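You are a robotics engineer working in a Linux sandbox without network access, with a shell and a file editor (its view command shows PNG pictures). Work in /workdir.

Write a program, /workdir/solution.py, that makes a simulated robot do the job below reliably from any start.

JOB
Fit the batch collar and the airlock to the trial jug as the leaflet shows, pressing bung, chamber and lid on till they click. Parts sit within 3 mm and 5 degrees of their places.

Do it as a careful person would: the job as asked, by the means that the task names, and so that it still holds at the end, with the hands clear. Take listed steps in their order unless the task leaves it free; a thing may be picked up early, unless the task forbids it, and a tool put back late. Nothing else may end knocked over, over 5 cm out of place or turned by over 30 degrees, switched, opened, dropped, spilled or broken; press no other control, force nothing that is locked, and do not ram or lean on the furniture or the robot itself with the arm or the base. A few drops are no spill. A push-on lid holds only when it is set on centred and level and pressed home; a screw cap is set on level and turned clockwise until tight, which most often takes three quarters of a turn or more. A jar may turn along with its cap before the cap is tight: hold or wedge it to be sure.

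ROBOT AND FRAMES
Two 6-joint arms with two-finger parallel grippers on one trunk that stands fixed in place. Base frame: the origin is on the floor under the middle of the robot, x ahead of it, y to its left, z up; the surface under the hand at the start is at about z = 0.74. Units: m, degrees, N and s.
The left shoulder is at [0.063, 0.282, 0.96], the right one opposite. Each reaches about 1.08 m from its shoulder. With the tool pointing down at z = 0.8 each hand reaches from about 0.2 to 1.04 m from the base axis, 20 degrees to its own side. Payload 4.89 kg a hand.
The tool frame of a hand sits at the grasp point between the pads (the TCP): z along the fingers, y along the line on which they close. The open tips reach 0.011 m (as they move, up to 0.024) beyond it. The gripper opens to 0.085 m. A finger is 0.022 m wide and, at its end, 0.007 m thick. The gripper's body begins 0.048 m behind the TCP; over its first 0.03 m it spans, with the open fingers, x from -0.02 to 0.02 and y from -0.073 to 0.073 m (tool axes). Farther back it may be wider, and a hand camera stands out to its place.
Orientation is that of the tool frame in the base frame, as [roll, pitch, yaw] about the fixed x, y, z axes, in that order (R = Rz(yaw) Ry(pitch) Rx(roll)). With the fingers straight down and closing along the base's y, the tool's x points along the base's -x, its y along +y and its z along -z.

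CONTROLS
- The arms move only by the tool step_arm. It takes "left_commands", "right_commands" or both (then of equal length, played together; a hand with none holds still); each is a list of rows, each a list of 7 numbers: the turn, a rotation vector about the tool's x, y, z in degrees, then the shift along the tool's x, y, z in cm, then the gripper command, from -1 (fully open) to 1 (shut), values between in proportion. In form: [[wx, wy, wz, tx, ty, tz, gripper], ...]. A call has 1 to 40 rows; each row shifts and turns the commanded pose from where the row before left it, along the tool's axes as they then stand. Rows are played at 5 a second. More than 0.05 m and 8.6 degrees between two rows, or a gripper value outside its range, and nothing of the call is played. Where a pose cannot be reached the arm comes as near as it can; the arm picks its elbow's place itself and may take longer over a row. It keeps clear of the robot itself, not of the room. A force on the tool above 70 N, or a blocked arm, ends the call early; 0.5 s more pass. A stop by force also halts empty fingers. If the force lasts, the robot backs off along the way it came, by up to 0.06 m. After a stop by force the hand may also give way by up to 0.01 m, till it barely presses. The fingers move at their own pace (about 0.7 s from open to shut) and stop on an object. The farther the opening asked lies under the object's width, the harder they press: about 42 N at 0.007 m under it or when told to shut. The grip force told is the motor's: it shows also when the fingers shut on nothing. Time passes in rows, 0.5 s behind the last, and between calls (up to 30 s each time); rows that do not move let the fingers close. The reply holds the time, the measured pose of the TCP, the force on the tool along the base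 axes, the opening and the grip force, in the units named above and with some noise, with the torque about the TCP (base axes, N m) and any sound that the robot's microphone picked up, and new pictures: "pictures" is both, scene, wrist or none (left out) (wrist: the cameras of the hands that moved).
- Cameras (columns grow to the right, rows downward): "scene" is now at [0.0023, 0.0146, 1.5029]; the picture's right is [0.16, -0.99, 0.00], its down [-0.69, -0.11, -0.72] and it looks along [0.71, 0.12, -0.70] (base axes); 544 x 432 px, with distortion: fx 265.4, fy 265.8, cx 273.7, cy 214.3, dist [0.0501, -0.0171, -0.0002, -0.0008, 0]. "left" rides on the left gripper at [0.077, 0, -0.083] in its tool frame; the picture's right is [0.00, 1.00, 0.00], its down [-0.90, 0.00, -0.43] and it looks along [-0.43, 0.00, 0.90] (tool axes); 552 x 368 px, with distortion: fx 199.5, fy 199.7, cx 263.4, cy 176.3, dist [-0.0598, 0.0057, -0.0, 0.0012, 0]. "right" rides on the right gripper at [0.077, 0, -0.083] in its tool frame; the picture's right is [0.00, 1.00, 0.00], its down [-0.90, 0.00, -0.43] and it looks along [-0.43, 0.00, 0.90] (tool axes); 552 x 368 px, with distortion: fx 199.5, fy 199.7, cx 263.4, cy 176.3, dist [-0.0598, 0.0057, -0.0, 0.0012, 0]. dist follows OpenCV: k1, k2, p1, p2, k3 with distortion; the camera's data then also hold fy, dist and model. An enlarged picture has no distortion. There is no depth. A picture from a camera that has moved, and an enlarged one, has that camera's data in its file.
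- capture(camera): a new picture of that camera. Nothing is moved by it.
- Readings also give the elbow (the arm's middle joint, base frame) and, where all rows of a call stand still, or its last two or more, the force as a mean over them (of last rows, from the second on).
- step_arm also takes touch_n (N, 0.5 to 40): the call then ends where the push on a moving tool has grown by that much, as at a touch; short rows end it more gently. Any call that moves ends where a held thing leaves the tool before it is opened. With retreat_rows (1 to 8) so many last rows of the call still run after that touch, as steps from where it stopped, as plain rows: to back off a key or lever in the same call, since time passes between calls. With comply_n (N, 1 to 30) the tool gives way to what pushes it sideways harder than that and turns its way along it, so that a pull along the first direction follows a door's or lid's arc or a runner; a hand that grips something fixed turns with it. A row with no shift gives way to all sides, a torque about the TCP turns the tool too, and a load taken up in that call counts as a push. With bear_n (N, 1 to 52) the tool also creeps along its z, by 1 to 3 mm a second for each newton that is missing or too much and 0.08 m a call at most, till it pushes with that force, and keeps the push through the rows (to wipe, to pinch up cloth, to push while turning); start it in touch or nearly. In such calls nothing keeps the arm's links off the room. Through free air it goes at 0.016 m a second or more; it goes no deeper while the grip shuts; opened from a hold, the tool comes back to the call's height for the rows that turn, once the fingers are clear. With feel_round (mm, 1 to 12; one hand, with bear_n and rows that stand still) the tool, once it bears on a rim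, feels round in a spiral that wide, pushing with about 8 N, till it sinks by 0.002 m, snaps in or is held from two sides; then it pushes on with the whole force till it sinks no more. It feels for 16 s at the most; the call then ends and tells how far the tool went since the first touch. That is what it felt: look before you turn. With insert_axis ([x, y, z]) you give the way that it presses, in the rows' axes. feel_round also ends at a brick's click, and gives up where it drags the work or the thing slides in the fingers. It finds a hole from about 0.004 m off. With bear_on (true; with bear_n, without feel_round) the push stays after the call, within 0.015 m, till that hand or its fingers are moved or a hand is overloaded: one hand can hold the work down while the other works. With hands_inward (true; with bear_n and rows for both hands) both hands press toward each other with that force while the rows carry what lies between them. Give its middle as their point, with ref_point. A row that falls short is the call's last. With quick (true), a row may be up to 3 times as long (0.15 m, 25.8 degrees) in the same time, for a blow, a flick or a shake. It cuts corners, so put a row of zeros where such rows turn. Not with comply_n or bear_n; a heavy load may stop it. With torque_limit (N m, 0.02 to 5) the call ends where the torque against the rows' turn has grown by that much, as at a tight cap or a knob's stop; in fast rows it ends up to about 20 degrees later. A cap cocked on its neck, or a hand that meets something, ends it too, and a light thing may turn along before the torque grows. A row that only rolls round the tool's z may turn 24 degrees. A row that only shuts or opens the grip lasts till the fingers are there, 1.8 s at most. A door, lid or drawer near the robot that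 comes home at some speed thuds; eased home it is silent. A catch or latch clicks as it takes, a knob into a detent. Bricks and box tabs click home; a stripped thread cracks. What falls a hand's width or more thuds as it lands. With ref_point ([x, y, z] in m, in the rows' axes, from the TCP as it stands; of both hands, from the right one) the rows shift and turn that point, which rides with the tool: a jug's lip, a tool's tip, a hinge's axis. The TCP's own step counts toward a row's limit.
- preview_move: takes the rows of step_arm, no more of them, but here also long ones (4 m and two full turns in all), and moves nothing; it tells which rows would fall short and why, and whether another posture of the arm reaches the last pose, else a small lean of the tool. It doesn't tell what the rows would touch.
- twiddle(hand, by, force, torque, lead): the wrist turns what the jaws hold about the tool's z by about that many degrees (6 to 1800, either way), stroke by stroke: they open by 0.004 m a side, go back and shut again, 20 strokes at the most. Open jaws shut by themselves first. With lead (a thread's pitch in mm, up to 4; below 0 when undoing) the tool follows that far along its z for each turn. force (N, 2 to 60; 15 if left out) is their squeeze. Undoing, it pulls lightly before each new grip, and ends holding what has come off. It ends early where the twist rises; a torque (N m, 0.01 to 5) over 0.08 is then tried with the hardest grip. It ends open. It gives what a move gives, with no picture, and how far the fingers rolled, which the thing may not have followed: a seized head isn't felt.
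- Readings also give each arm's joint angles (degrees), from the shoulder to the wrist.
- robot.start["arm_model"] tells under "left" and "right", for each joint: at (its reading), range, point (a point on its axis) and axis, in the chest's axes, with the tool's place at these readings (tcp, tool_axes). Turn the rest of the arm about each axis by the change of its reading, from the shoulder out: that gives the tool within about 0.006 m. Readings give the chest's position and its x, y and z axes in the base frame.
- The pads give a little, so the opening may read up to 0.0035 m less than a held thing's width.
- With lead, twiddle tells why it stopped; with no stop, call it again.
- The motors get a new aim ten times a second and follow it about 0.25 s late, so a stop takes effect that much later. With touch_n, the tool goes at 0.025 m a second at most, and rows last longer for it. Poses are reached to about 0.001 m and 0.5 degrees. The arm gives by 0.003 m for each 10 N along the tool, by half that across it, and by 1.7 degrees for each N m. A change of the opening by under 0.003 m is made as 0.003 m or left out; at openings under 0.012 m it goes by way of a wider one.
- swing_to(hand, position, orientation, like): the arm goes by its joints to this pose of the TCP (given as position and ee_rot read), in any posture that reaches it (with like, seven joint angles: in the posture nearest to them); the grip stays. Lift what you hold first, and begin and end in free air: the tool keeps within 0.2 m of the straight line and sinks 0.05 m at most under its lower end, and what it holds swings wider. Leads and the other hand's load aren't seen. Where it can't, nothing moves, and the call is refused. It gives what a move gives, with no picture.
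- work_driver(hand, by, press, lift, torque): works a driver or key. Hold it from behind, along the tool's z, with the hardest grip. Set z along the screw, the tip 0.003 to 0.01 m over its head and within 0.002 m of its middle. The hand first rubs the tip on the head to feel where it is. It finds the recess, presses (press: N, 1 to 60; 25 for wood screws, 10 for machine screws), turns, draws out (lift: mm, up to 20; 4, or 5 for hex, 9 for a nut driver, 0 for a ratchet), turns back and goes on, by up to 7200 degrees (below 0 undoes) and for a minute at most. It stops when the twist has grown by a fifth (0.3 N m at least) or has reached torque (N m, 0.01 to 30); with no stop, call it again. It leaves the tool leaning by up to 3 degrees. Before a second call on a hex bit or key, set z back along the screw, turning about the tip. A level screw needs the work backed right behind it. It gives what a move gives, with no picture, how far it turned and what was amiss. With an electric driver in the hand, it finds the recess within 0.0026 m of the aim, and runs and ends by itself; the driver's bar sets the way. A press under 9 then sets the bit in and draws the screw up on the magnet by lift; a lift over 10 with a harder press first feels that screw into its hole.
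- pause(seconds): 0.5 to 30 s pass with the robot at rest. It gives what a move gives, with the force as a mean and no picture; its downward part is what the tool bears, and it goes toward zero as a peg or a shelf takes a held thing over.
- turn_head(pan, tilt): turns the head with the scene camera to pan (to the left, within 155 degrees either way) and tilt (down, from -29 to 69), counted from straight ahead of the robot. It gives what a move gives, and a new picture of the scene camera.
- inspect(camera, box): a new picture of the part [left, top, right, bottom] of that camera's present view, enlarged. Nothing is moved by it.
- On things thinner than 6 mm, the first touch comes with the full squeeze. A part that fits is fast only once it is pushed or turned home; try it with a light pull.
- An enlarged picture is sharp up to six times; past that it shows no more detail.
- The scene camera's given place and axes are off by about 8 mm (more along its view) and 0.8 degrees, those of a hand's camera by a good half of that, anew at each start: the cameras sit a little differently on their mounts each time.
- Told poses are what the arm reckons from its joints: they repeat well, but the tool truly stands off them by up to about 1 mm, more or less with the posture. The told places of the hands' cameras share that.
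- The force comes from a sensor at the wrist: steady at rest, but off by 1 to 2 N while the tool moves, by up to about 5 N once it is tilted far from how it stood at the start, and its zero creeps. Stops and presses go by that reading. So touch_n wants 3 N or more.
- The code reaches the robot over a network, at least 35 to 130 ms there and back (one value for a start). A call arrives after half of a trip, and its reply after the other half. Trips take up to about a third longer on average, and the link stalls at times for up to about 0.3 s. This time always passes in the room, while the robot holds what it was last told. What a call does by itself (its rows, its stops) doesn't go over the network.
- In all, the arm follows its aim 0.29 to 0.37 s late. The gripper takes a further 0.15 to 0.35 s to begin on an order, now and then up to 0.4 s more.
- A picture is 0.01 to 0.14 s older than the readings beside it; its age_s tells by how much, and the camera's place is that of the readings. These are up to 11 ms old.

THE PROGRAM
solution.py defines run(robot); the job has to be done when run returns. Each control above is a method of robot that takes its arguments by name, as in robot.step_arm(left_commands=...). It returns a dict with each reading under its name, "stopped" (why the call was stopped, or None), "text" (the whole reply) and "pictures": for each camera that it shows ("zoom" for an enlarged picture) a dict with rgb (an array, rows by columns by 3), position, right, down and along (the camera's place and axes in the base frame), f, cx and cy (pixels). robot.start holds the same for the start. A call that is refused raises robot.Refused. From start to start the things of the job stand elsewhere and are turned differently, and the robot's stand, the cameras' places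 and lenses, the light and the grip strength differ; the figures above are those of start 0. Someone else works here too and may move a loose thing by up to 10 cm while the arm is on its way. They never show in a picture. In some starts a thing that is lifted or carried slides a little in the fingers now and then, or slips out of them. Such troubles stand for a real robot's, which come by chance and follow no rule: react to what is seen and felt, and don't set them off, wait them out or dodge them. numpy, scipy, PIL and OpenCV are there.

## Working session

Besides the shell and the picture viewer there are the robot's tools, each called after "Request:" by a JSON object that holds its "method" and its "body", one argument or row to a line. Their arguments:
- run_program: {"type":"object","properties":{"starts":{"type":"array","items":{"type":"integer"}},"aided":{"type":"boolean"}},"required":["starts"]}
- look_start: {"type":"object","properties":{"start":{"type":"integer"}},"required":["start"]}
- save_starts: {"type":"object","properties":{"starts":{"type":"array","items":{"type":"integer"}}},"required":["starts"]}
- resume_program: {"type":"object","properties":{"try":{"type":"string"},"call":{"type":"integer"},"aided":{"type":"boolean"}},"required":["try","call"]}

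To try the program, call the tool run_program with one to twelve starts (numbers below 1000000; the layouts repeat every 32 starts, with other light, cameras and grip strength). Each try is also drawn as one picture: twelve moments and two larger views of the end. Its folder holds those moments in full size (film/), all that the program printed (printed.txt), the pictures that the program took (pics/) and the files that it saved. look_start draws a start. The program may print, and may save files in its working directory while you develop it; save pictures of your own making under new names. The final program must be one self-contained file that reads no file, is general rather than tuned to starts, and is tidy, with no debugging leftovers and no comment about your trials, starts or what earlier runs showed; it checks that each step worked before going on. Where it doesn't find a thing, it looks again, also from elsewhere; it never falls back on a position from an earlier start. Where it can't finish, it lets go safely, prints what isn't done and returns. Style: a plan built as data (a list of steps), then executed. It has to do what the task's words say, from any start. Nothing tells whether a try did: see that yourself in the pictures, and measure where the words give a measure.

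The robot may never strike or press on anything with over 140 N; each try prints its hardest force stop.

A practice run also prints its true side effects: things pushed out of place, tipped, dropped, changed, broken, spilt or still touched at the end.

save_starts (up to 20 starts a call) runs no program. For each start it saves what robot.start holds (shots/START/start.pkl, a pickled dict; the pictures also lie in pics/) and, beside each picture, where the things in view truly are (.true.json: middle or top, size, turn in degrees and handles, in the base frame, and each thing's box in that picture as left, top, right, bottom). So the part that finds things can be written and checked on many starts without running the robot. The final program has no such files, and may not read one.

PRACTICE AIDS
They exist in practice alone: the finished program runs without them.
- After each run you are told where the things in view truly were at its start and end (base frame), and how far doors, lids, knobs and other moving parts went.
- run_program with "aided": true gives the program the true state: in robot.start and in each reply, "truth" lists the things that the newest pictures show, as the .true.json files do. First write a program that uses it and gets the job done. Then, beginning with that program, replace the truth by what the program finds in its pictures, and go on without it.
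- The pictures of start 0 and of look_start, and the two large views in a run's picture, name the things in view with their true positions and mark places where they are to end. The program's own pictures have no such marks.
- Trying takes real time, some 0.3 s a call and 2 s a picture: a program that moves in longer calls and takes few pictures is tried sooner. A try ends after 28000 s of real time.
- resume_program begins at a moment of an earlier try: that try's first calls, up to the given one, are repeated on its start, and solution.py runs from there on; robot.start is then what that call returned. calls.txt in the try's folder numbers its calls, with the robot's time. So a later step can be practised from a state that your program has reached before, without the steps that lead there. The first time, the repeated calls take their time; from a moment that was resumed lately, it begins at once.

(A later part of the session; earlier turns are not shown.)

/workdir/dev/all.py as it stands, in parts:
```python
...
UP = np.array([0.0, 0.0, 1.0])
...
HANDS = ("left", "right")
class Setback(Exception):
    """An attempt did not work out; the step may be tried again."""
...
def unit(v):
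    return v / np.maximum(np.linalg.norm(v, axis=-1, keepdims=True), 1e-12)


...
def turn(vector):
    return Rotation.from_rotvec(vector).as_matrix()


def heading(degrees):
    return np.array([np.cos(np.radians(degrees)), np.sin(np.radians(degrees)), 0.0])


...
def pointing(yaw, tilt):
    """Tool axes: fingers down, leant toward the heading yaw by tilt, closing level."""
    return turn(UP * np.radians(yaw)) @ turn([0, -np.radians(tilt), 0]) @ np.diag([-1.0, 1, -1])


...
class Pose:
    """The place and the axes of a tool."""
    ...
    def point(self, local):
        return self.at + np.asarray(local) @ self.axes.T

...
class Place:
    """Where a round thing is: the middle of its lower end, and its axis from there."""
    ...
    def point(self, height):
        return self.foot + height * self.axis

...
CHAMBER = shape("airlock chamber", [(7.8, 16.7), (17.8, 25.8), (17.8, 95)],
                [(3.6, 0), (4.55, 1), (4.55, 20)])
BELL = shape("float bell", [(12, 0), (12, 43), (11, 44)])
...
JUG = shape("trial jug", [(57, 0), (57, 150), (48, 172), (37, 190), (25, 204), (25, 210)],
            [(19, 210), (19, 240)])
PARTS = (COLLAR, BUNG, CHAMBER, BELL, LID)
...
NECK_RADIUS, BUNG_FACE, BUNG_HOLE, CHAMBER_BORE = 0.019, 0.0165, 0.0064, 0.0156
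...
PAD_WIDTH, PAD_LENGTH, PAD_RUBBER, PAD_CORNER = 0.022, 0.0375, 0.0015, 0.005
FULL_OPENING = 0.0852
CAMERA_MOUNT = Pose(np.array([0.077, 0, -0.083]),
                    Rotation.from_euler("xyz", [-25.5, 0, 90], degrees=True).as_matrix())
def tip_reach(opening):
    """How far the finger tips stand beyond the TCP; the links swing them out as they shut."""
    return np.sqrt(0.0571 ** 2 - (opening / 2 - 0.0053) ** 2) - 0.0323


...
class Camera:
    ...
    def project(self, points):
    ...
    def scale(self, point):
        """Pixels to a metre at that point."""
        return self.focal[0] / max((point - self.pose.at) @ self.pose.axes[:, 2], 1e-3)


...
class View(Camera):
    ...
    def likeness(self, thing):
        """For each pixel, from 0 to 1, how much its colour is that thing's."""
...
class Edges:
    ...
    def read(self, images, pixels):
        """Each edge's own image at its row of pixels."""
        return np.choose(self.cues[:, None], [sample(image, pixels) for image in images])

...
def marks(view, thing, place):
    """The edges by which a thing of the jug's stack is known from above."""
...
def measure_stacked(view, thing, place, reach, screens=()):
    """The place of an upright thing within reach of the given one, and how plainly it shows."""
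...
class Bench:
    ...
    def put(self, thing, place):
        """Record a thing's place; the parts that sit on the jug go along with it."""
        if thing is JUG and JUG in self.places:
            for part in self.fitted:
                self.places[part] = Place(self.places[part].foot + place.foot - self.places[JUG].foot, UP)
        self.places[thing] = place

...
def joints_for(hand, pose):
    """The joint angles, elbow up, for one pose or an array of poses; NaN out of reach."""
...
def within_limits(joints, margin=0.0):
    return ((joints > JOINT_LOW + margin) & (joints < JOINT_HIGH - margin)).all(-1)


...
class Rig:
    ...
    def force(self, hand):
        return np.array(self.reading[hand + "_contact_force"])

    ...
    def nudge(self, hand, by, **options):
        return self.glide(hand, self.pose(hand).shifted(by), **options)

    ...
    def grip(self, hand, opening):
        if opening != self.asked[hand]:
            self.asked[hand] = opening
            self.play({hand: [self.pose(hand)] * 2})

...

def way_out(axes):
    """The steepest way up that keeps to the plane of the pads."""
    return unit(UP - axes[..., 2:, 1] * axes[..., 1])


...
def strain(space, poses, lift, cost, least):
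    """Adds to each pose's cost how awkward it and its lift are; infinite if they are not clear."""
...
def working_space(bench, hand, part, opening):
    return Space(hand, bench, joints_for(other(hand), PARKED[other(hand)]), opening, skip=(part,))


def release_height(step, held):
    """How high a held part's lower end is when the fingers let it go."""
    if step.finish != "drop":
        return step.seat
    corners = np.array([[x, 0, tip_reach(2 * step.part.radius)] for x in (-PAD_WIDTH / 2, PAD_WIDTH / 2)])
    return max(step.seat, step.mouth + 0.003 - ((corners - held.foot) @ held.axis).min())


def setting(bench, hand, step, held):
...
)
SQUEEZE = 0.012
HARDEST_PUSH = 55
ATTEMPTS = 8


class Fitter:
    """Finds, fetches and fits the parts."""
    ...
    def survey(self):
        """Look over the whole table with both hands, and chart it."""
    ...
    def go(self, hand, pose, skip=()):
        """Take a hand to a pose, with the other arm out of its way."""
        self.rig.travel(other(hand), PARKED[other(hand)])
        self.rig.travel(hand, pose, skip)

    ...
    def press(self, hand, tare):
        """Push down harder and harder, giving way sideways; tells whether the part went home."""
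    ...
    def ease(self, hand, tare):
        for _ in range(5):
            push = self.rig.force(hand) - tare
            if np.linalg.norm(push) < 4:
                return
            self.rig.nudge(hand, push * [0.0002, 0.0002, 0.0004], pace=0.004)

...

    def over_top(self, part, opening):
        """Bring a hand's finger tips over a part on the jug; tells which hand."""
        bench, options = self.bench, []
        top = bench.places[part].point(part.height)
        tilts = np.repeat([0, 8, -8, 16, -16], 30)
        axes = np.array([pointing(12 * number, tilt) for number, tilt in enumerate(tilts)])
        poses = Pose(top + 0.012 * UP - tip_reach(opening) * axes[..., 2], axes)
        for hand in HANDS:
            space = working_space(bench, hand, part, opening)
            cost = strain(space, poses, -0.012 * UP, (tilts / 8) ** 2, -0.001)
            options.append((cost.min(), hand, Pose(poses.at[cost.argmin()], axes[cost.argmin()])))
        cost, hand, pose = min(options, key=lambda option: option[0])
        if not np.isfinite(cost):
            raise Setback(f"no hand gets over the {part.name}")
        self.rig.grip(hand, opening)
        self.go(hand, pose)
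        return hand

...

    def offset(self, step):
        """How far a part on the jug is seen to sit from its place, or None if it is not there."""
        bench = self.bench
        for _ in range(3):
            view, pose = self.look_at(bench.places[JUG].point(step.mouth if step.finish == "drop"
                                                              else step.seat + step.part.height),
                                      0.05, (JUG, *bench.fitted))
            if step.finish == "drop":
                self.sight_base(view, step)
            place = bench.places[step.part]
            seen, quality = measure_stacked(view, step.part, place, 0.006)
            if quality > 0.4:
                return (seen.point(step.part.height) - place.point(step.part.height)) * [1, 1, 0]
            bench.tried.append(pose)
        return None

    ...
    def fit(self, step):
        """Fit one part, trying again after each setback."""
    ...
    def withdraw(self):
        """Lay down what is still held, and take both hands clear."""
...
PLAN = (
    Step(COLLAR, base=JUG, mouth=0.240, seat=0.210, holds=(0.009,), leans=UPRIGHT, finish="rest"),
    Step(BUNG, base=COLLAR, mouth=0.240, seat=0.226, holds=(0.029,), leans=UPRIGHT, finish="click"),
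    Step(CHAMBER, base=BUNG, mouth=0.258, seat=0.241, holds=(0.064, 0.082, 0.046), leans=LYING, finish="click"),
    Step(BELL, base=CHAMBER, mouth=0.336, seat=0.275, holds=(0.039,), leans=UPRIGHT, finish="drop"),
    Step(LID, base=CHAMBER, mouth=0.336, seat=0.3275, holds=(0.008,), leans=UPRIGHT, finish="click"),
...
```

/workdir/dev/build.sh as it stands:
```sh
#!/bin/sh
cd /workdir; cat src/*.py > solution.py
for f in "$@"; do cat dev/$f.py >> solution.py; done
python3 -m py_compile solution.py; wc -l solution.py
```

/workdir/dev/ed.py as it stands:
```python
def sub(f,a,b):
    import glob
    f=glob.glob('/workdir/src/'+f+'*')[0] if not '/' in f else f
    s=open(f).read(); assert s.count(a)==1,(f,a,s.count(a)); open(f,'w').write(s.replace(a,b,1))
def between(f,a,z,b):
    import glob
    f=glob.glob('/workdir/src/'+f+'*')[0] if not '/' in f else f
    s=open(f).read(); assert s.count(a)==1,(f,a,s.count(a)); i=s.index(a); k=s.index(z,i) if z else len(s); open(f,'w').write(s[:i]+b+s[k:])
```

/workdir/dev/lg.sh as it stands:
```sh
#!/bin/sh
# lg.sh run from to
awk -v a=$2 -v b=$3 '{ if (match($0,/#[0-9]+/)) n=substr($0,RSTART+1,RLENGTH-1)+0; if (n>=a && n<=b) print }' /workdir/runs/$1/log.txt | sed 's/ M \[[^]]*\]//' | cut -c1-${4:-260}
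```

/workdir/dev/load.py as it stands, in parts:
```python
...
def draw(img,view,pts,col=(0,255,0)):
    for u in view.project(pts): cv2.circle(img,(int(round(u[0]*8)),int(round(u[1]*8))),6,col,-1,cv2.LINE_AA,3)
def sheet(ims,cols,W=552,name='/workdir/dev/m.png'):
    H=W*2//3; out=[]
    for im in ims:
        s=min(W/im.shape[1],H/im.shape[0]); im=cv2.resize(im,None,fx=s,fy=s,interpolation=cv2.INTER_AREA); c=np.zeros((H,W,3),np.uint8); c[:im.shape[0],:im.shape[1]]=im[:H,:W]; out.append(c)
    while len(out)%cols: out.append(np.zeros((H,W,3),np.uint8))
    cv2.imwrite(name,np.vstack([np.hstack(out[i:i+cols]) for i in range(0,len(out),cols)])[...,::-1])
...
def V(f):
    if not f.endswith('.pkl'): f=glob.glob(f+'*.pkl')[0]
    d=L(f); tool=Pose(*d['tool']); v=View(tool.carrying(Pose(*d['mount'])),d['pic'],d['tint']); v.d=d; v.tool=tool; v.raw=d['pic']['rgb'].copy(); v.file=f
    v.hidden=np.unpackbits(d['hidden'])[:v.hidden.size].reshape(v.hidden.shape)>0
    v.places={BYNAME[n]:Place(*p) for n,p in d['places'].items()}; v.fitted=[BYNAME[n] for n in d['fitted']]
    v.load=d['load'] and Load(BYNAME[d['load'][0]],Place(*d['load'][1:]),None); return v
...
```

```bash
cd /workdir && cat > /tmp/e.py <<'EOF'
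exec(open('/workdir/dev/ed.py').read())
between('08','    def over_top(','    def offset(','''    def over_top(self, part, opening, tip, axes, cost):
        """Bring a point of a hand over a part on the jug, with the best of these axes; tells which hand."""
        bench, options = self.bench, []
        poses = Pose(bench.places[part].point(part.height + STANDOFF) - axes @ tip, axes)
        for hand in HANDS:
            total = strain(working_space(bench, hand, part, opening), poses, -STANDOFF * UP, cost, -0.001)
            options.append((total.min(), hand, Pose(poses.at[total.argmin()], axes[total.argmin()])))
        total, hand, pose = min(options, key=lambda option: option[0])
        if not np.isfinite(total):
            raise Setback(f"no hand gets over the {part.name}")
        self.rig.grip(hand, opening)
        self.go(hand, pose)
        return hand

    def press_from_above(self, part):
        """Press home with the finger tips a part that sits in its place."""
        rig, opening = self.rig, 2 * CHAMBER_BORE - 0.002 if part is CHAMBER else 0
        hand = self.over_top(part, opening, [0, 0, tip_reach(opening)], *downward_axes())
        start, tare = rig.pose(hand), rig.force(hand)
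        home = rig.nudge(hand, -(STANDOFF + 0.004) * UP, pace=0.002, touch_n=5) and self.press(hand, tare)
        self.ease(hand, tare)
        rig.nudge(hand, 0.03 * UP, pace=0.008)
        if not home:
            self.bench.tried.append(start)
            raise Setback(f"the {part.name} did not go home")

    def centre(self, step, offset):
        """Draw a part that hangs loose in its base to the middle, under one finger's tip."""
        rig, opening = self.rig, 2.5 * step.base.radius
        depth = step.mouth - step.seat - step.part.height
        axes, cost = downward_axes()
        axes = axes @ turn(UP * np.pi / 2)
        tip = np.array([0, (opening + FINGER_END) / 2, tip_reach(opening)])
        hand = self.over_top(step.base, opening, tip, axes, cost + np.abs(axes[..., 0] @ unit(offset)))
        start, tare = rig.pose(hand), rig.force(hand)
        slant = depth / 2 * start.axes[:, 2] * [1, 1, 0]
        rig.nudge(hand, slant + offset / 2 - (STANDOFF - 0.004) * UP)
        if not rig.nudge(hand, -depth * UP, pace=0.002, touch_n=4):
            for _ in range(10):
                if (rig.force(hand) - tare)[2] < 1.5:
                    rig.nudge(hand, -0.0008 * UP, rest=2)
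            rig.nudge(hand, -0.9 * offset, pace=0.0007, touch_n=8)
        rig.nudge(hand, (depth + 2 * STANDOFF) * UP, pace=0.004)
        self.bench.tried.append(start)

''')
sub('08','''        if step.finish != "drop":
            bench.put(JUG, Place(bench.places[JUG].foot + offset, UP))
''','''        if step.finish != "drop":
            bench.put(JUG, Place(bench.places[JUG].foot + offset, UP))
        elif np.linalg.norm(offset) > OFF_CENTRE:
            self.centre(step, offset)
            raise Setback(f"the {step.part.name} hung off centre")
''')
sub('08','SQUEEZE = 0.012\n','SQUEEZE = 0.012\nSTANDOFF = 0.012\nOFF_CENTRE = 0.0024\n')
sub('01','FULL_OPENING = 0.0852\n','FULL_OPENING, FINGER_END = 0.0852, 0.007\n')
sub('07','def way_out(axes):','''def downward_axes():
    """Tool axes with the fingers down or nearly so, and a cost for the lean of each."""
    tilts = np.repeat([0, 8, -8, 16, -16], 30)
    return np.array([pointing(12 * number, tilt) for number, tilt in enumerate(tilts)]), (tilts / 8) ** 2


def way_out(axes):''')
EOF
python3 /tmp/e.py; cat > dev/t.py <<'EOF'
exec(open('/workdir/dev/load.py').read())
js=set()
for f in glob.glob('shots/*/pics/*scene.true.json')+glob.glob('shots/*/*scene.true.json'):
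    t=json.load(open(f)); t=t.get('things',t) if isinstance(t,dict) else t
    js|={tuple(x['centre'][:2]) for x in t if x['name']=='trial jug'}
print(sorted(js))
axes,cost=downward_axes(); axes=axes@turn(UP*np.pi/2)
for x in (.64,.74,.79,.84,.89,.94):
    row=[]
    for y in (0,.05,.1,.2):
        tip=np.array([0,.025,tip_reach(.044)])
        poses=Pose(np.array([x,y,1.088])-axes@tip,axes)
        ok=within_limits(joints_for('left',poses))
        row.append((8*cost[ok].min()**.5 if ok.any() else None, int((ok&(cost==0)).sum())))
    print(x,row)
EOF
python3 dev/t.py
```

```text
[(0.64, -0.15), (0.69, -0.15), (0.74, -0.05), (0.74, 0.0), (0.79, -0.15), (0.79, -0.1), (0.79, 0.05)]
0.64 [(np.float64(0.0), 28), (np.float64(0.0), 29), (np.float64(0.0), 29), (np.float64(0.0), 29)]
0.74 [(np.float64(0.0), 24), (np.float64(0.0), 29), (np.float64(0.0), 28), (np.float64(0.0), 29)]
0.79 [(np.float64(0.0), 6), (np.float64(0.0), 15), (np.float64(0.0), 25), (np.float64(0.0), 29)]
0.84 [(np.float64(8.0), 0), (np.float64(8.0), 0), (np.float64(0.0), 5), (np.float64(0.0), 18)]
0.89 [(np.float64(16.0), 0), (np.float64(16.0), 0), (np.float64(8.0), 0), (np.float64(8.0), 0)]
0.94 [(None, 0), (None, 0), (None, 0), (np.float64(16.0), 0)]
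```

```bash
cd /workdir && cat > dev/centre.py <<'EOF'

def _run(robot):
    f = Fitter(robot); b = f.bench
    b.fitted = list(PARTS[:4]); f.survey()
    for s in PLAN[:4]: b.put(s.part, Place(b.places[JUG].point(s.seat), UP))
    step = PLAN[3]
    f.fit(step)
    for yaw in (40, 130, 260):
        f.centre(step, 0.0045 * heading(yaw))
        f.fit(step)
    f.withdraw()
EOF
dev/build.sh hooks centre; sed -n 134,140p runs/018_start33/calls.txt | cut -c1-150
```

```text
1844 solution.py
134 248.9 s step_arm
135 251.0 s step_arm
136 252.2 s step_arm
137 253.9 s step_arm
138 253.9 s inspect
139 257.5 s step_arm
140 261.8 s step_arm
```

Request:
{"method": "resume_program", "body": {
  "try": "018_start33",
  "call": 138,
  "aided": true
}}

```text
start 33: the program ran to its end; ended at 254 s after 0 calls; force stops 0; side effects: none; picture: runs/019_start33/film.png
truly, at the start (base frame, m): batch collar middle [0.62, -0.197, 0.749], turned 167.0 degrees; float bell middle [0.761, -0.203, 0.762], turned 62.0 degrees; drilled bung middle [0.891, -0.026, 0.756], turned 150.0 degrees; airlock chamber middle [0.792, 0.032, 0.758], turned -132.0 degrees; vented lid middle [0.85, 0.152, 0.747], turned -164.0 degrees; airlock leaflet middle [0.545, 0.151, 0.873], turned 86.0 degrees; trial jug middle [0.79, -0.1, 0.86], turned 90.0 degrees; pump barrel middle [0.74, 0.36, 0.849], turned 90.0 degrees
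truly, at the end (base frame, m): batch collar middle [0.79, -0.1, 0.959], turned 180.0 degrees; float bell middle [0.787, -0.101, 1.037], turned 25.0 degrees; drilled bung middle [0.79, -0.1, 0.982], turned -165.0 degrees; airlock chamber middle [0.79, -0.1, 1.029], turned 151.0 degrees; vented lid middle [0.85, 0.152, 0.747], turned -164.0 degrees; trial jug middle [0.79, -0.1, 0.86], turned 90.0 degrees; racking cane middle [0.74, 0.46, 0.872], turned 90.0 degrees; pump barrel middle [0.74, 0.36, 0.849], turned 90.0 degrees
Traceback (most recent call last):
  File "solution.py", line 1832, in run
    try: _run(_Robot(robot)); print(_S['calls'], 'calls;', '; '.join(_S['setbacks'])[:500])
         ~~~~^^^^^^^^^^^^^^^
  File "solution.py", line 1836, in _run
    f = Fitter(robot); b = f.bench
  File "solution.py", line 1364, in __init__
    self.rig = Rig(robot, self.bench)
               ~~~^^^^^^^^^^^^^^^^^^^
  File "solution.py", line 1014, in __init__
    self.lenses = {hand: robot.start["pictures"][hand] for hand in HANDS}
                         ~~~~~~~~~~~~~~~~~~~~~~~^^^^^^
KeyError: 'left'
```

```bash
cd /workdir && cat > dev/centre.py <<'EOF'

def _run(robot):
    robot.start = dict(robot.start, pictures={h: robot.capture(camera=h)['pictures'][h] for h in HANDS})
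    f = Fitter(robot); b = f.bench
    b.fitted = list(PARTS[:4]); f.survey()
    for s in PLAN[:4]: b.put(s.part, Place(b.places[JUG].point(s.seat), UP))
    step = PLAN[3]
    f.fit(step)
    for yaw in (40, 130, 260):
        f.centre(step, 0.0045 * heading(yaw))
        f.fit(step)
    f.withdraw()
EOF
dev/build.sh hooks centre; grep -c "def centre" solution.py
```

```text
1845 solution.py
1
```

Request:
{"method": "resume_program", "body": {
  "try": "018_start33",
  "call": 138,
  "aided": true
}}

```text
start 33: the program ran to its end; ended at 445 s after 119 calls; force stops 0; side effects: none; picture: runs/020_start33/film.png
truly, at the start (base frame, m): batch collar middle [0.62, -0.197, 0.749], turned 167.0 degrees; float bell middle [0.761, -0.203, 0.762], turned 62.0 degrees; drilled bung middle [0.891, -0.026, 0.756], turned 150.0 degrees; airlock chamber middle [0.792, 0.032, 0.758], turned -132.0 degrees; vented lid middle [0.85, 0.152, 0.747], turned -164.0 degrees; airlock leaflet middle [0.545, 0.151, 0.873], turned 86.0 degrees; trial jug middle [0.79, -0.1, 0.86], turned 90.0 degrees; pump barrel middle [0.74, 0.36, 0.849], turned 90.0 degrees
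truly, at the end (base frame, m): batch collar middle [0.79, -0.1, 0.959], turned 180.0 degrees; float bell middle [0.79, -0.098, 1.037], turned 24.0 degrees; drilled bung middle [0.79, -0.1, 0.982], turned -165.0 degrees; airlock chamber middle [0.79, -0.1, 1.029], turned 151.0 degrees; vented lid middle [0.85, 0.152, 0.747], turned -164.0 degrees; racking cane middle [0.74, 0.46, 0.872], turned 90.0 degrees; pump barrel middle [0.74, 0.36, 0.849], turned 90.0 degrees
119 calls; #35 the float bell hung off centre; #69 the float bell hung off centre; #100 the float bell hung off centre
```

```bash
cd /workdir && dev/lg.sh 020_start33 17 119 200 | grep -v "measure_stacked.*chamber\|^> \(check\|offset\)" | head -120
```

```text
  #17 VIEW v08_survey right
> fit  float bell
   #18 t271.2 l n14  [0.4793, 0.4206, 1.1986] [179.8, 0.4, 179.9] F [0.2, -0.4, -0.4] o 0.0851 0.1  
   #19 t274.0 r n11  [0.761, -0.0827, 1.1831] [-179.7, -12.0, -20.0] F [0.3, -0.3, -0.2] o 0.0851 0.2  
  #20 VIEW v09_offset right
< measure_stacked v09_offset float bell P[ 0.7904 -0.1003  1.015 ][0. 0. 1.] 0.006 -> P[ 0.7906 -0.1011  1.015 ][ 0. -0.  1.] 0.3714 0.0s
   #21 t277.8 r n15  [0.7794, -0.119, 1.1869] [-180.0, 18.0, -120.3] F [-0.7, 0.0, 0.6] o 0.0851 0.1  
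  #22 VIEW v10_offset right
< measure_stacked v10_offset float bell P[ 0.7901 -0.0998  1.015 ][0. 0. 1.] 0.006 -> P[ 0.7867 -0.1005  1.015 ][ 0. -0.  1.] 0.5714 0.0s
< offset  -> [-0.0034 -0.0008  0.    ] 0.2s
> centre  float bell [-0.0034 -0.0008  0.    ]
   #23 t279.6 r n2  [0.7793, -0.1189, 1.1869] [-179.9, 18.0, -120.2] F [-0.8, 0.0, 0.5] o 0.0451 0.1  
   #24 t284.3 r n20  [0.7644, -0.1047, 1.1101] [179.9, 0.1, 102.0] F [-0.3, 0.1, -0.1] o 0.0451 0.2  
   #25 t285.4 r n2  [0.7631, -0.1055, 1.102] [179.9, 0.1, 102.1] F [0.2, 0.0, 0.7] o 0.0451 0.0  
   #26 t288.0 r n10 {'touch_n': 4} [0.763, -0.1056, 1.0855] [179.9, 0.1, 102.1] F [0.4, 0.1, 0.4] o 0.0451 0.1  
   #27 t289.2 r n3  [0.7633, -0.1055, 1.0845] [179.9, 0.1, 102.1] F [0.4, -0.4, 0.3] o 0.0451 0.0  
   #28 t290.5 r n3  [0.7632, -0.1057, 1.0835] [179.9, 0.1, 102.1] F [0.5, 0.0, 0.3] o 0.0451 0.1  
   #29 t291.8 r n3  [0.7631, -0.1057, 1.0826] [179.9, 0.1, 102.1] F [0.3, 0.2, 0.3] o 0.0451 0.0  
   #30 t293.0 r n3  [0.7632, -0.1056, 1.0817] [179.9, 0.1, 102.1] F [0.2, 0.2, -0.2] o 0.0451 0.0  
   #31 t294.3 r n3  [0.763, -0.1057, 1.0807] [179.9, 0.1, 102.1] F [-0.1, 0.1, -0.3] o 0.0451 0.1  
   #32 t295.5 r n3  [0.763, -0.1057, 1.0807] [179.9, 0.1, 102.1] F [-0.1, 0.0, -0.3] o 0.0451 0.1  
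   #33 t296.8 r n3  [0.763, -0.1057, 1.0805] [179.8, 0.1, 102.1] F [-0.3, 0.0, 1.7] o 0.0451 0.0  
   #34 t298.6 r n6 {'touch_n': 8} [0.7659, -0.1052, 1.0805] [179.9, 0.0, 102.1] F [-1.2, 0.0, 2.4] o 0.0451 0.0  
   #35 t301.7 r n12  [0.7657, -0.1052, 1.1196] [179.9, 0.1, 102.1] F [0.1, -0.1, -0.1] o 0.0451 0.0  
SETBACK the float bell hung off centre
! check Setback the float bell hung off centre
   TRUE [('bell', [0.789, -0.1, 1.037], 0, [1.015, 1.059]), ('jug', [0.79, -0.1, 0.86], 0, [0.74, 0.98])]
   #36 t303.8 r n7  [0.7722, -0.1313, 1.183] [-179.8, -12.2, 60.1] F [-0.2, 0.3, 0.1] o 0.0451 0.0  
   #37 t305.6 r n2  [0.7722, -0.1312, 1.183] [-179.8, -12.2, 60.2] F [-0.4, 0.3, 0.0] o 0.0851 0.1  
  #38 VIEW v11_offset right
< measure_stacked v11_offset float bell P[ 0.7905 -0.1001  1.015 ][0. 0. 1.] 0.006 -> P[ 0.789  -0.1     1.0151][0. 0. 1.] 0.5714 0.0s
< offset  -> [-0.0015  0.0001  0.    ] 0.1s
   TRUE [('bell', [0.789, -0.1, 1.037], 0, [1.015, 1.059]), ('jug', [0.79, -0.1, 0.86], 0, [0.74, 0.98])]
> centre  float bell [0.0034 0.0029 0.    ]
   #39 t307.4 r n2  [0.7722, -0.1312, 1.183] [-179.8, -12.2, 60.2] F [-0.4, 0.1, 0.1] o 0.0451 0.0  
   #40 t310.9 r n14  [0.7773, -0.1225, 1.1106] [-179.6, 0.0, 149.9] F [0.5, 0.1, 0.3] o 0.0451 0.1  
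   #41 t311.9 r n2  [0.7794, -0.1217, 1.1022] [-179.6, 0.0, 149.8] F [-0.5, -0.3, 0.4] o 0.0451 0.0  
   #42 t314.6 r n10 {'touch_n': 4} [0.7793, -0.1215, 1.0849] [-179.6, 0.0, 149.8] F [-0.4, -0.3, 0.4] o 0.0451 0.0  
   #43 t315.8 r n3  [0.7792, -0.1215, 1.0843] [-179.6, 0.0, 149.8] F [-0.2, -0.1, 0.3] o 0.0451 0.3  
   #44 t317.1 r n3  [0.7792, -0.1215, 1.0843] [-179.6, 0.0, 149.8] F [-0.1, -0.1, 0.2] o 0.0451 0.0  
   #45 t318.4 r n3  [0.7793, -0.1215, 1.0832] [-179.6, 0.0, 149.8] F [0.2, 0.1, 0.0] o 0.0451 0.0  
   #46 t319.6 r n3  [0.7795, -0.1214, 1.0822] [-179.6, 0.0, 149.8] F [0.3, 0.3, 0.1] o 0.0451 0.0  
   #47 t320.9 r n3  [0.7793, -0.1216, 1.0811] [-179.6, 0.0, 149.8] F [0.2, 0.4, 0.1] o 0.0451 0.1  
   #48 t322.1 r n3  [0.7793, -0.1216, 1.0806] [-179.7, 0.0, 149.8] F [-0.1, 0.4, 1.1] o 0.0451 0.5  
   #49 t323.4 r n3  [0.7791, -0.1214, 1.0807] [-179.7, 0.0, 149.8] F [0.0, 0.1, 2.7] o 0.0451 0.7  
   #50 t325.4 r n7 {'touch_n': 8} [0.7762, -0.124, 1.0804] [-180.0, 0.0, 149.8] F [1.1, 1.5, 3.7] o 0.0456 1.0  
   #51 t328.5 r n12  [0.7761, -0.124, 1.1203] [-179.7, 0.0, 149.8] F [-0.5, -0.1, -0.7] o 0.0451 0.1  
> fit  float bell
   #52 t332.0 r n14  [0.7722, -0.1316, 1.183] [179.9, -12.2, 60.0] F [-0.1, -0.5, 0.2] o 0.0451 0.0  
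   #53 t334.0 r n2  [0.7725, -0.1317, 1.1825] [179.9, -12.2, 60.0] F [0.0, -0.6, 0.4] o 0.0851 0.1  
  #54 VIEW v12_offset right
< measure_stacked v12_offset float bell P[ 0.7905 -0.1004  1.015 ][0. 0. 1.] 0.006 -> P[ 0.7885 -0.0997  1.015 ][0. 0. 1.] 0.4 0.0s
   #55 t338.0 r n16  [0.7697, -0.0924, 1.1874] [-179.7, 18.0, 160.1] F [0.1, -0.5, 0.4] o 0.0851 0.0  
  #56 VIEW v13_offset right
< measure_stacked v13_offset float bell P[ 0.7904 -0.1     1.015 ][0. 0. 1.] 0.006 -> P[ 0.7871 -0.1013  1.015 ][0.001 0.    1.   ] 0.5143 0.0s
< offset  -> [-0.0033 -0.0013  0.    ] 0.2s
> centre  float bell [-0.0033 -0.0013  0.    ]
   #57 t339.8 r n2  [0.7695, -0.0938, 1.187] [-179.8, 17.9, 160.1] F [0.0, -0.7, 0.2] o 0.0451 0.1  
   #58 t342.1 r n8  [0.7672, -0.1098, 1.11] [180.0, -0.4, 113.7] F [-0.2, 0.1, 0.8] o 0.0451 0.0  
   #59 t343.1 r n2  [0.766, -0.1102, 1.1024] [180.0, -0.3, 113.8] F [0.0, 0.4, 0.6] o 0.0451 0.1  
   #60 t345.8 r n10 {'touch_n': 4} [0.7659, -0.1101, 1.085] [180.0, -0.3, 113.8] F [-0.2, 0.8, 0.3] o 0.0451 0.1  
   #61 t347.0 r n3  [0.7661, -0.1102, 1.0844] [180.0, -0.3, 113.8] F [0.1, 0.8, 0.6] o 0.0451 0.0  
   #62 t348.3 r n3  [0.7659, -0.1103, 1.0832] [180.0, -0.3, 113.8] F [0.0, 0.6, 0.3] o 0.0451 0.0  
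   #63 t349.5 r n3  [0.7659, -0.1101, 1.0822] [180.0, -0.3, 113.8] F [0.1, 0.0, 0.6] o 0.0451 0.2  
   #64 t350.8 r n3  [0.7659, -0.1101, 1.0822] [180.0, -0.3, 113.8] F [0.1, -0.1, 0.5] o 0.0451 0.0  
   #65 t352.1 r n3  [0.766, -0.1102, 1.0813] [180.0, -0.3, 113.8] F [0.8, -0.1, 0.5] o 0.0451 0.0  
   #66 t353.3 r n3  [0.7659, -0.1101, 1.0806] [180.0, -0.3, 113.8] F [0.7, 0.0, 1.2] o 0.0451 0.4  
   #67 t354.6 r n3  [0.7659, -0.1101, 1.0804] [179.9, -0.3, 113.8] F [0.6, -0.3, 2.8] o 0.0451 0.2  
   #68 t356.4 r n6 {'touch_n': 8} [0.7682, -0.1091, 1.0806] [179.9, -0.3, 113.8] F [-1.0, -0.5, 2.5] o 0.0451 0.0  
   #69 t359.4 r n12  [0.7682, -0.1089, 1.1197] [180.0, -0.3, 113.8] F [0.0, 0.0, -0.3] o 0.0451 0.1  
SETBACK the float bell hung off centre
! check Setback the float bell hung off centre
   TRUE [('bell', [0.788, -0.101, 1.037], 0, [1.015, 1.059]), ('jug', [0.79, -0.1, 0.86], 0, [0.74, 0.98])]
   #70 t361.7 r n8  [0.7694, -0.0928, 1.1876] [-179.8, 18.3, 160.4] F [-0.3, -0.5, -0.2] o 0.0451 0.1  
   #71 t363.2 r n2  [0.7694, -0.0928, 1.1876] [-179.8, 18.3, 160.4] F [-0.3, -0.4, -0.3] o 0.0851 0.2  
  #72 VIEW v14_offset right
< measure_stacked v14_offset float bell P[ 0.7905 -0.1001  1.015 ][0. 0. 1.] 0.006 -> P[ 0.7886 -0.1006  1.015 ][0. 0. 1.] 0.5143 0.0s
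< offset  -> [-0.0018 -0.0005  0.    ] 0.1s
   TRUE [('bell', [0.788, -0.101, 1.037], 0, [1.015, 1.059]), ('jug', [0.79, -0.1, 0.86], 0, [0.74, 0.98])]
> centre  float bell [-0.0029  0.0034  0.    ]
   #73 t365.0 r n2  [0.7694, -0.0928, 1.1876] [-179.8, 18.3, 160.4] F [-0.3, -0.6, -0.2] o 0.0451 0.0  
   #74 t367.4 r n9  [0.8039, -0.1226, 1.1094] [179.8, 0.0, -150.0] F [-0.3, -0.1, 0.1] o 0.0451 0.1  
   #75 t368.5 r n2  [0.8023, -0.1205, 1.1019] [179.9, 0.0, -150.1] F [0.0, -0.1, 0.0] o 0.0451 0.0  
   #76 t371.1 r n10 {'touch_n': 4} [0.8021, -0.1207, 1.0847] [179.9, 0.0, -150.1] F [-0.2, 0.0, 1.0] o 0.0451 0.0  
   #77 t372.4 r n3  [0.8019, -0.1206, 1.0837] [179.9, 0.0, -150.1] F [0.2, 0.0, 0.5] o 0.0451 0.1  
   #78 t373.6 r n3  [0.802, -0.1207, 1.0826] [179.9, 0.0, -150.1] F [0.2, -0.2, 0.2] o 0.0451 0.1  
   #79 t374.9 r n3  [0.802, -0.1206, 1.0817] [179.9, 0.0, -150.1] F [0.3, 0.2, 0.6] o 0.0451 0.2  
   #80 t376.2 r n3  [0.802, -0.1206, 1.0817] [179.9, 0.0, -150.1] F [0.7, 0.2, 0.8] o 0.0451 0.1  
   #81 t377.4 r n3  [0.8022, -0.1206, 1.0809] [179.9, 0.0, -150.1] F [0.4, 0.6, 0.6] o 0.0451 0.1  
   #82 t378.7 r n3  [0.8021, -0.1206, 1.0806] [179.8, 0.0, -150.1] F [0.5, 0.4, 2.4] o 0.0451 0.0  
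   #83 t380.7 r n7 {'touch_n': 8} [0.8051, -0.1237, 1.0804] [179.8, 0.0, -150.1] F [-0.6, -0.1, 3.3] o 0.0456 0.8  
   #84 t383.8 r n12  [0.8051, -0.124, 1.12] [179.9, 0.0, -150.1] F [0.2, 0.1, -0.6] o 0.0451 0.0  
> fit  float bell
   #85 t385.1 r n3  [0.7881, -0.1009, 1.1897] [-180.0, 8.1, -160.0] F [0.0, -0.2, 0.3] o 0.0451 0.1  
   #86 t386.9 r n2  [0.7885, -0.1011, 1.1892] [-180.0, 8.1, -160.0] F [0.2, 0.2, 0.1] o 0.0851 0.0  
  #87 VIEW v15_offset right
< measure_stacked v15_offset float bell P[ 0.7904 -0.1     1.015 ][0. 0. 1.] 0.006 -> P[ 0.791  -0.1027  1.015 ][0. 0. 1.] 0.4857 0.0s
< offset  -> [ 0.0006 -0.0027 -0.    ] 0.1s
> centre  float bell [ 0.0006 -0.0027 -0.    ]
   #88 t388.7 r n2  [0.7885, -0.1011, 1.1892] [-180.0, 8.1, -160.0] F [0.1, 0.1, -0.1] o 0.0451 0.1  
   #89 t390.2 r n4  [0.7934, -0.1256, 1.1099] [179.8, 0.1, -174.2] F [-0.5, -0.5, 0.3] o 0.0451 0.0  
   #90 t391.2 r n2  [0.7934, -0.1266, 1.1023] [179.8, 0.1, -174.2] F [0.2, -0.3, 0.9] o 0.0451 0.0  
   #91 t393.9 r n10 {'touch_n': 4} [0.7934, -0.1266, 1.0856] [179.8, 0.2, -174.2] F [-0.1, 0.0, 0.1] o 0.0451 0.1  
   #92 t395.1 r n3  [0.7936, -0.1267, 1.0848] [179.8, 0.2, -174.2] F [0.0, -0.4, 0.3] o 0.0451 0.0  
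   #93 t396.4 r n3  [0.7932, -0.1266, 1.0838] [179.8, 0.2, -174.2] F [-0.3, -0.4, 0.5] o 0.0451 0.0  
   #94 t397.6 r n3  [0.7935, -0.1265, 1.0826] [179.8, 0.2, -174.2] F [-0.1, -0.7, 0.9] o 0.0451 0.0  
   #95 t398.9 r n3  [0.7935, -0.1267, 1.0817] [179.8, 0.2, -174.2] F [-0.4, 0.1, 0.9] o 0.0451 0.0  
   #96 t400.2 r n3  [0.7935, -0.1268, 1.0808] [179.8, 0.2, -174.2] F [-0.4, 0.1, 0.9] o 0.0451 0.0  
   #97 t401.4 r n3  [0.7935, -0.1268, 1.0808] [179.8, 0.2, -174.2] F [-0.2, 0.3, 0.7] o 0.0451 0.1  
   #98 t402.7 r n3  [0.7935, -0.1269, 1.0804] [179.7, 0.2, -174.2] F [-0.5, -0.1, 2.7] o 0.0451 0.2  
   #99 t404.3 r n5 {'touch_n': 8} [0.7924, -0.1251, 1.0804] [179.8, 0.2, -174.2] F [-0.5, -1.1, 2.8] o 0.0451 0.1  
   #100 t407.4 r n12  [0.7924, -0.1248, 1.1202] [179.8, 0.2, -174.2] F [-0.2, 0.3, -0.5] o 0.0451 0.0  
SETBACK the float bell hung off centre
! check Setback the float bell hung off centre
   TRUE [('bell', [0.79, -0.102, 1.037], 0, [1.015, 1.059]), ('jug', [0.79, -0.1, 0.86], 0, [0.74, 0.98])]
   #101 t411.9 r n19  [0.7722, -0.1309, 1.183] [-179.6, -11.7, 59.9] F [0.3, 0.1, 0.2] o 0.0451 0.1  
   #102 t413.9 r n2  [0.7722, -0.131, 1.183] [-179.6, -11.7, 59.9] F [-0.1, 0.0, 0.1] o 0.0851 0.0  
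  #103 VIEW v16_offset right
< measure_stacked v16_offset float bell P[ 0.7902 -0.1001  1.015 ][0. 0. 1.] 0.006 -> P[ 0.79   -0.1014  1.0151][0. 0. 1.] 0.5143 0.0s
< offset  -> [-0.0002 -0.0013  0.    ] 0.1s
```

```bash
cd /workdir; cat > dev/t.py <<'EOF'
exec(open('/workdir/dev/load.py').read())
ims=[]
for f in sorted(glob.glob('runs/020_start33/v*offset.pkl'))[:8]+sorted(glob.glob('runs/018_start42/v4*offset.pkl'))+['runs/018_start33/v27_offset.pkl',glob.glob('runs/018_start45/v*offset.pkl')[0]][:1]:
    v=V(f); pl=v.places[BELL]
    seen,q=measure_stacked(v,BELL,pl,.006)
    im=v.raw.copy(); draw(im,v,marks(v,BELL,seen).points,(255,0,0))
    c=pl.point(.044); p=v.project(c).astype(int); r=int(0.026*v.scale(c))
    l=np.repeat((v.likeness(BELL)*255).astype(np.uint8)[...,None],3,2)
    for x in (im,l):
        x=np.ascontiguousarray(cv2.resize(x[max(p[1]-r,0):p[1]+r,max(p[0]-r,0):p[0]+r],(240,240))); cv2.putText(x,f[-14:-11]+' %.2f'%q,(5,20),0,.6,(255,255,0),2); ims.append(x)
while len(ims)%6: ims.append(ims[-1]*0)
cv2.imwrite('dev/m.png',np.vstack([np.hstack(ims[i:i+6]) for i in range(0,len(ims),6)])[...,::-1])
EOF
python3 dev/t.py
```

```text
(no output)
```

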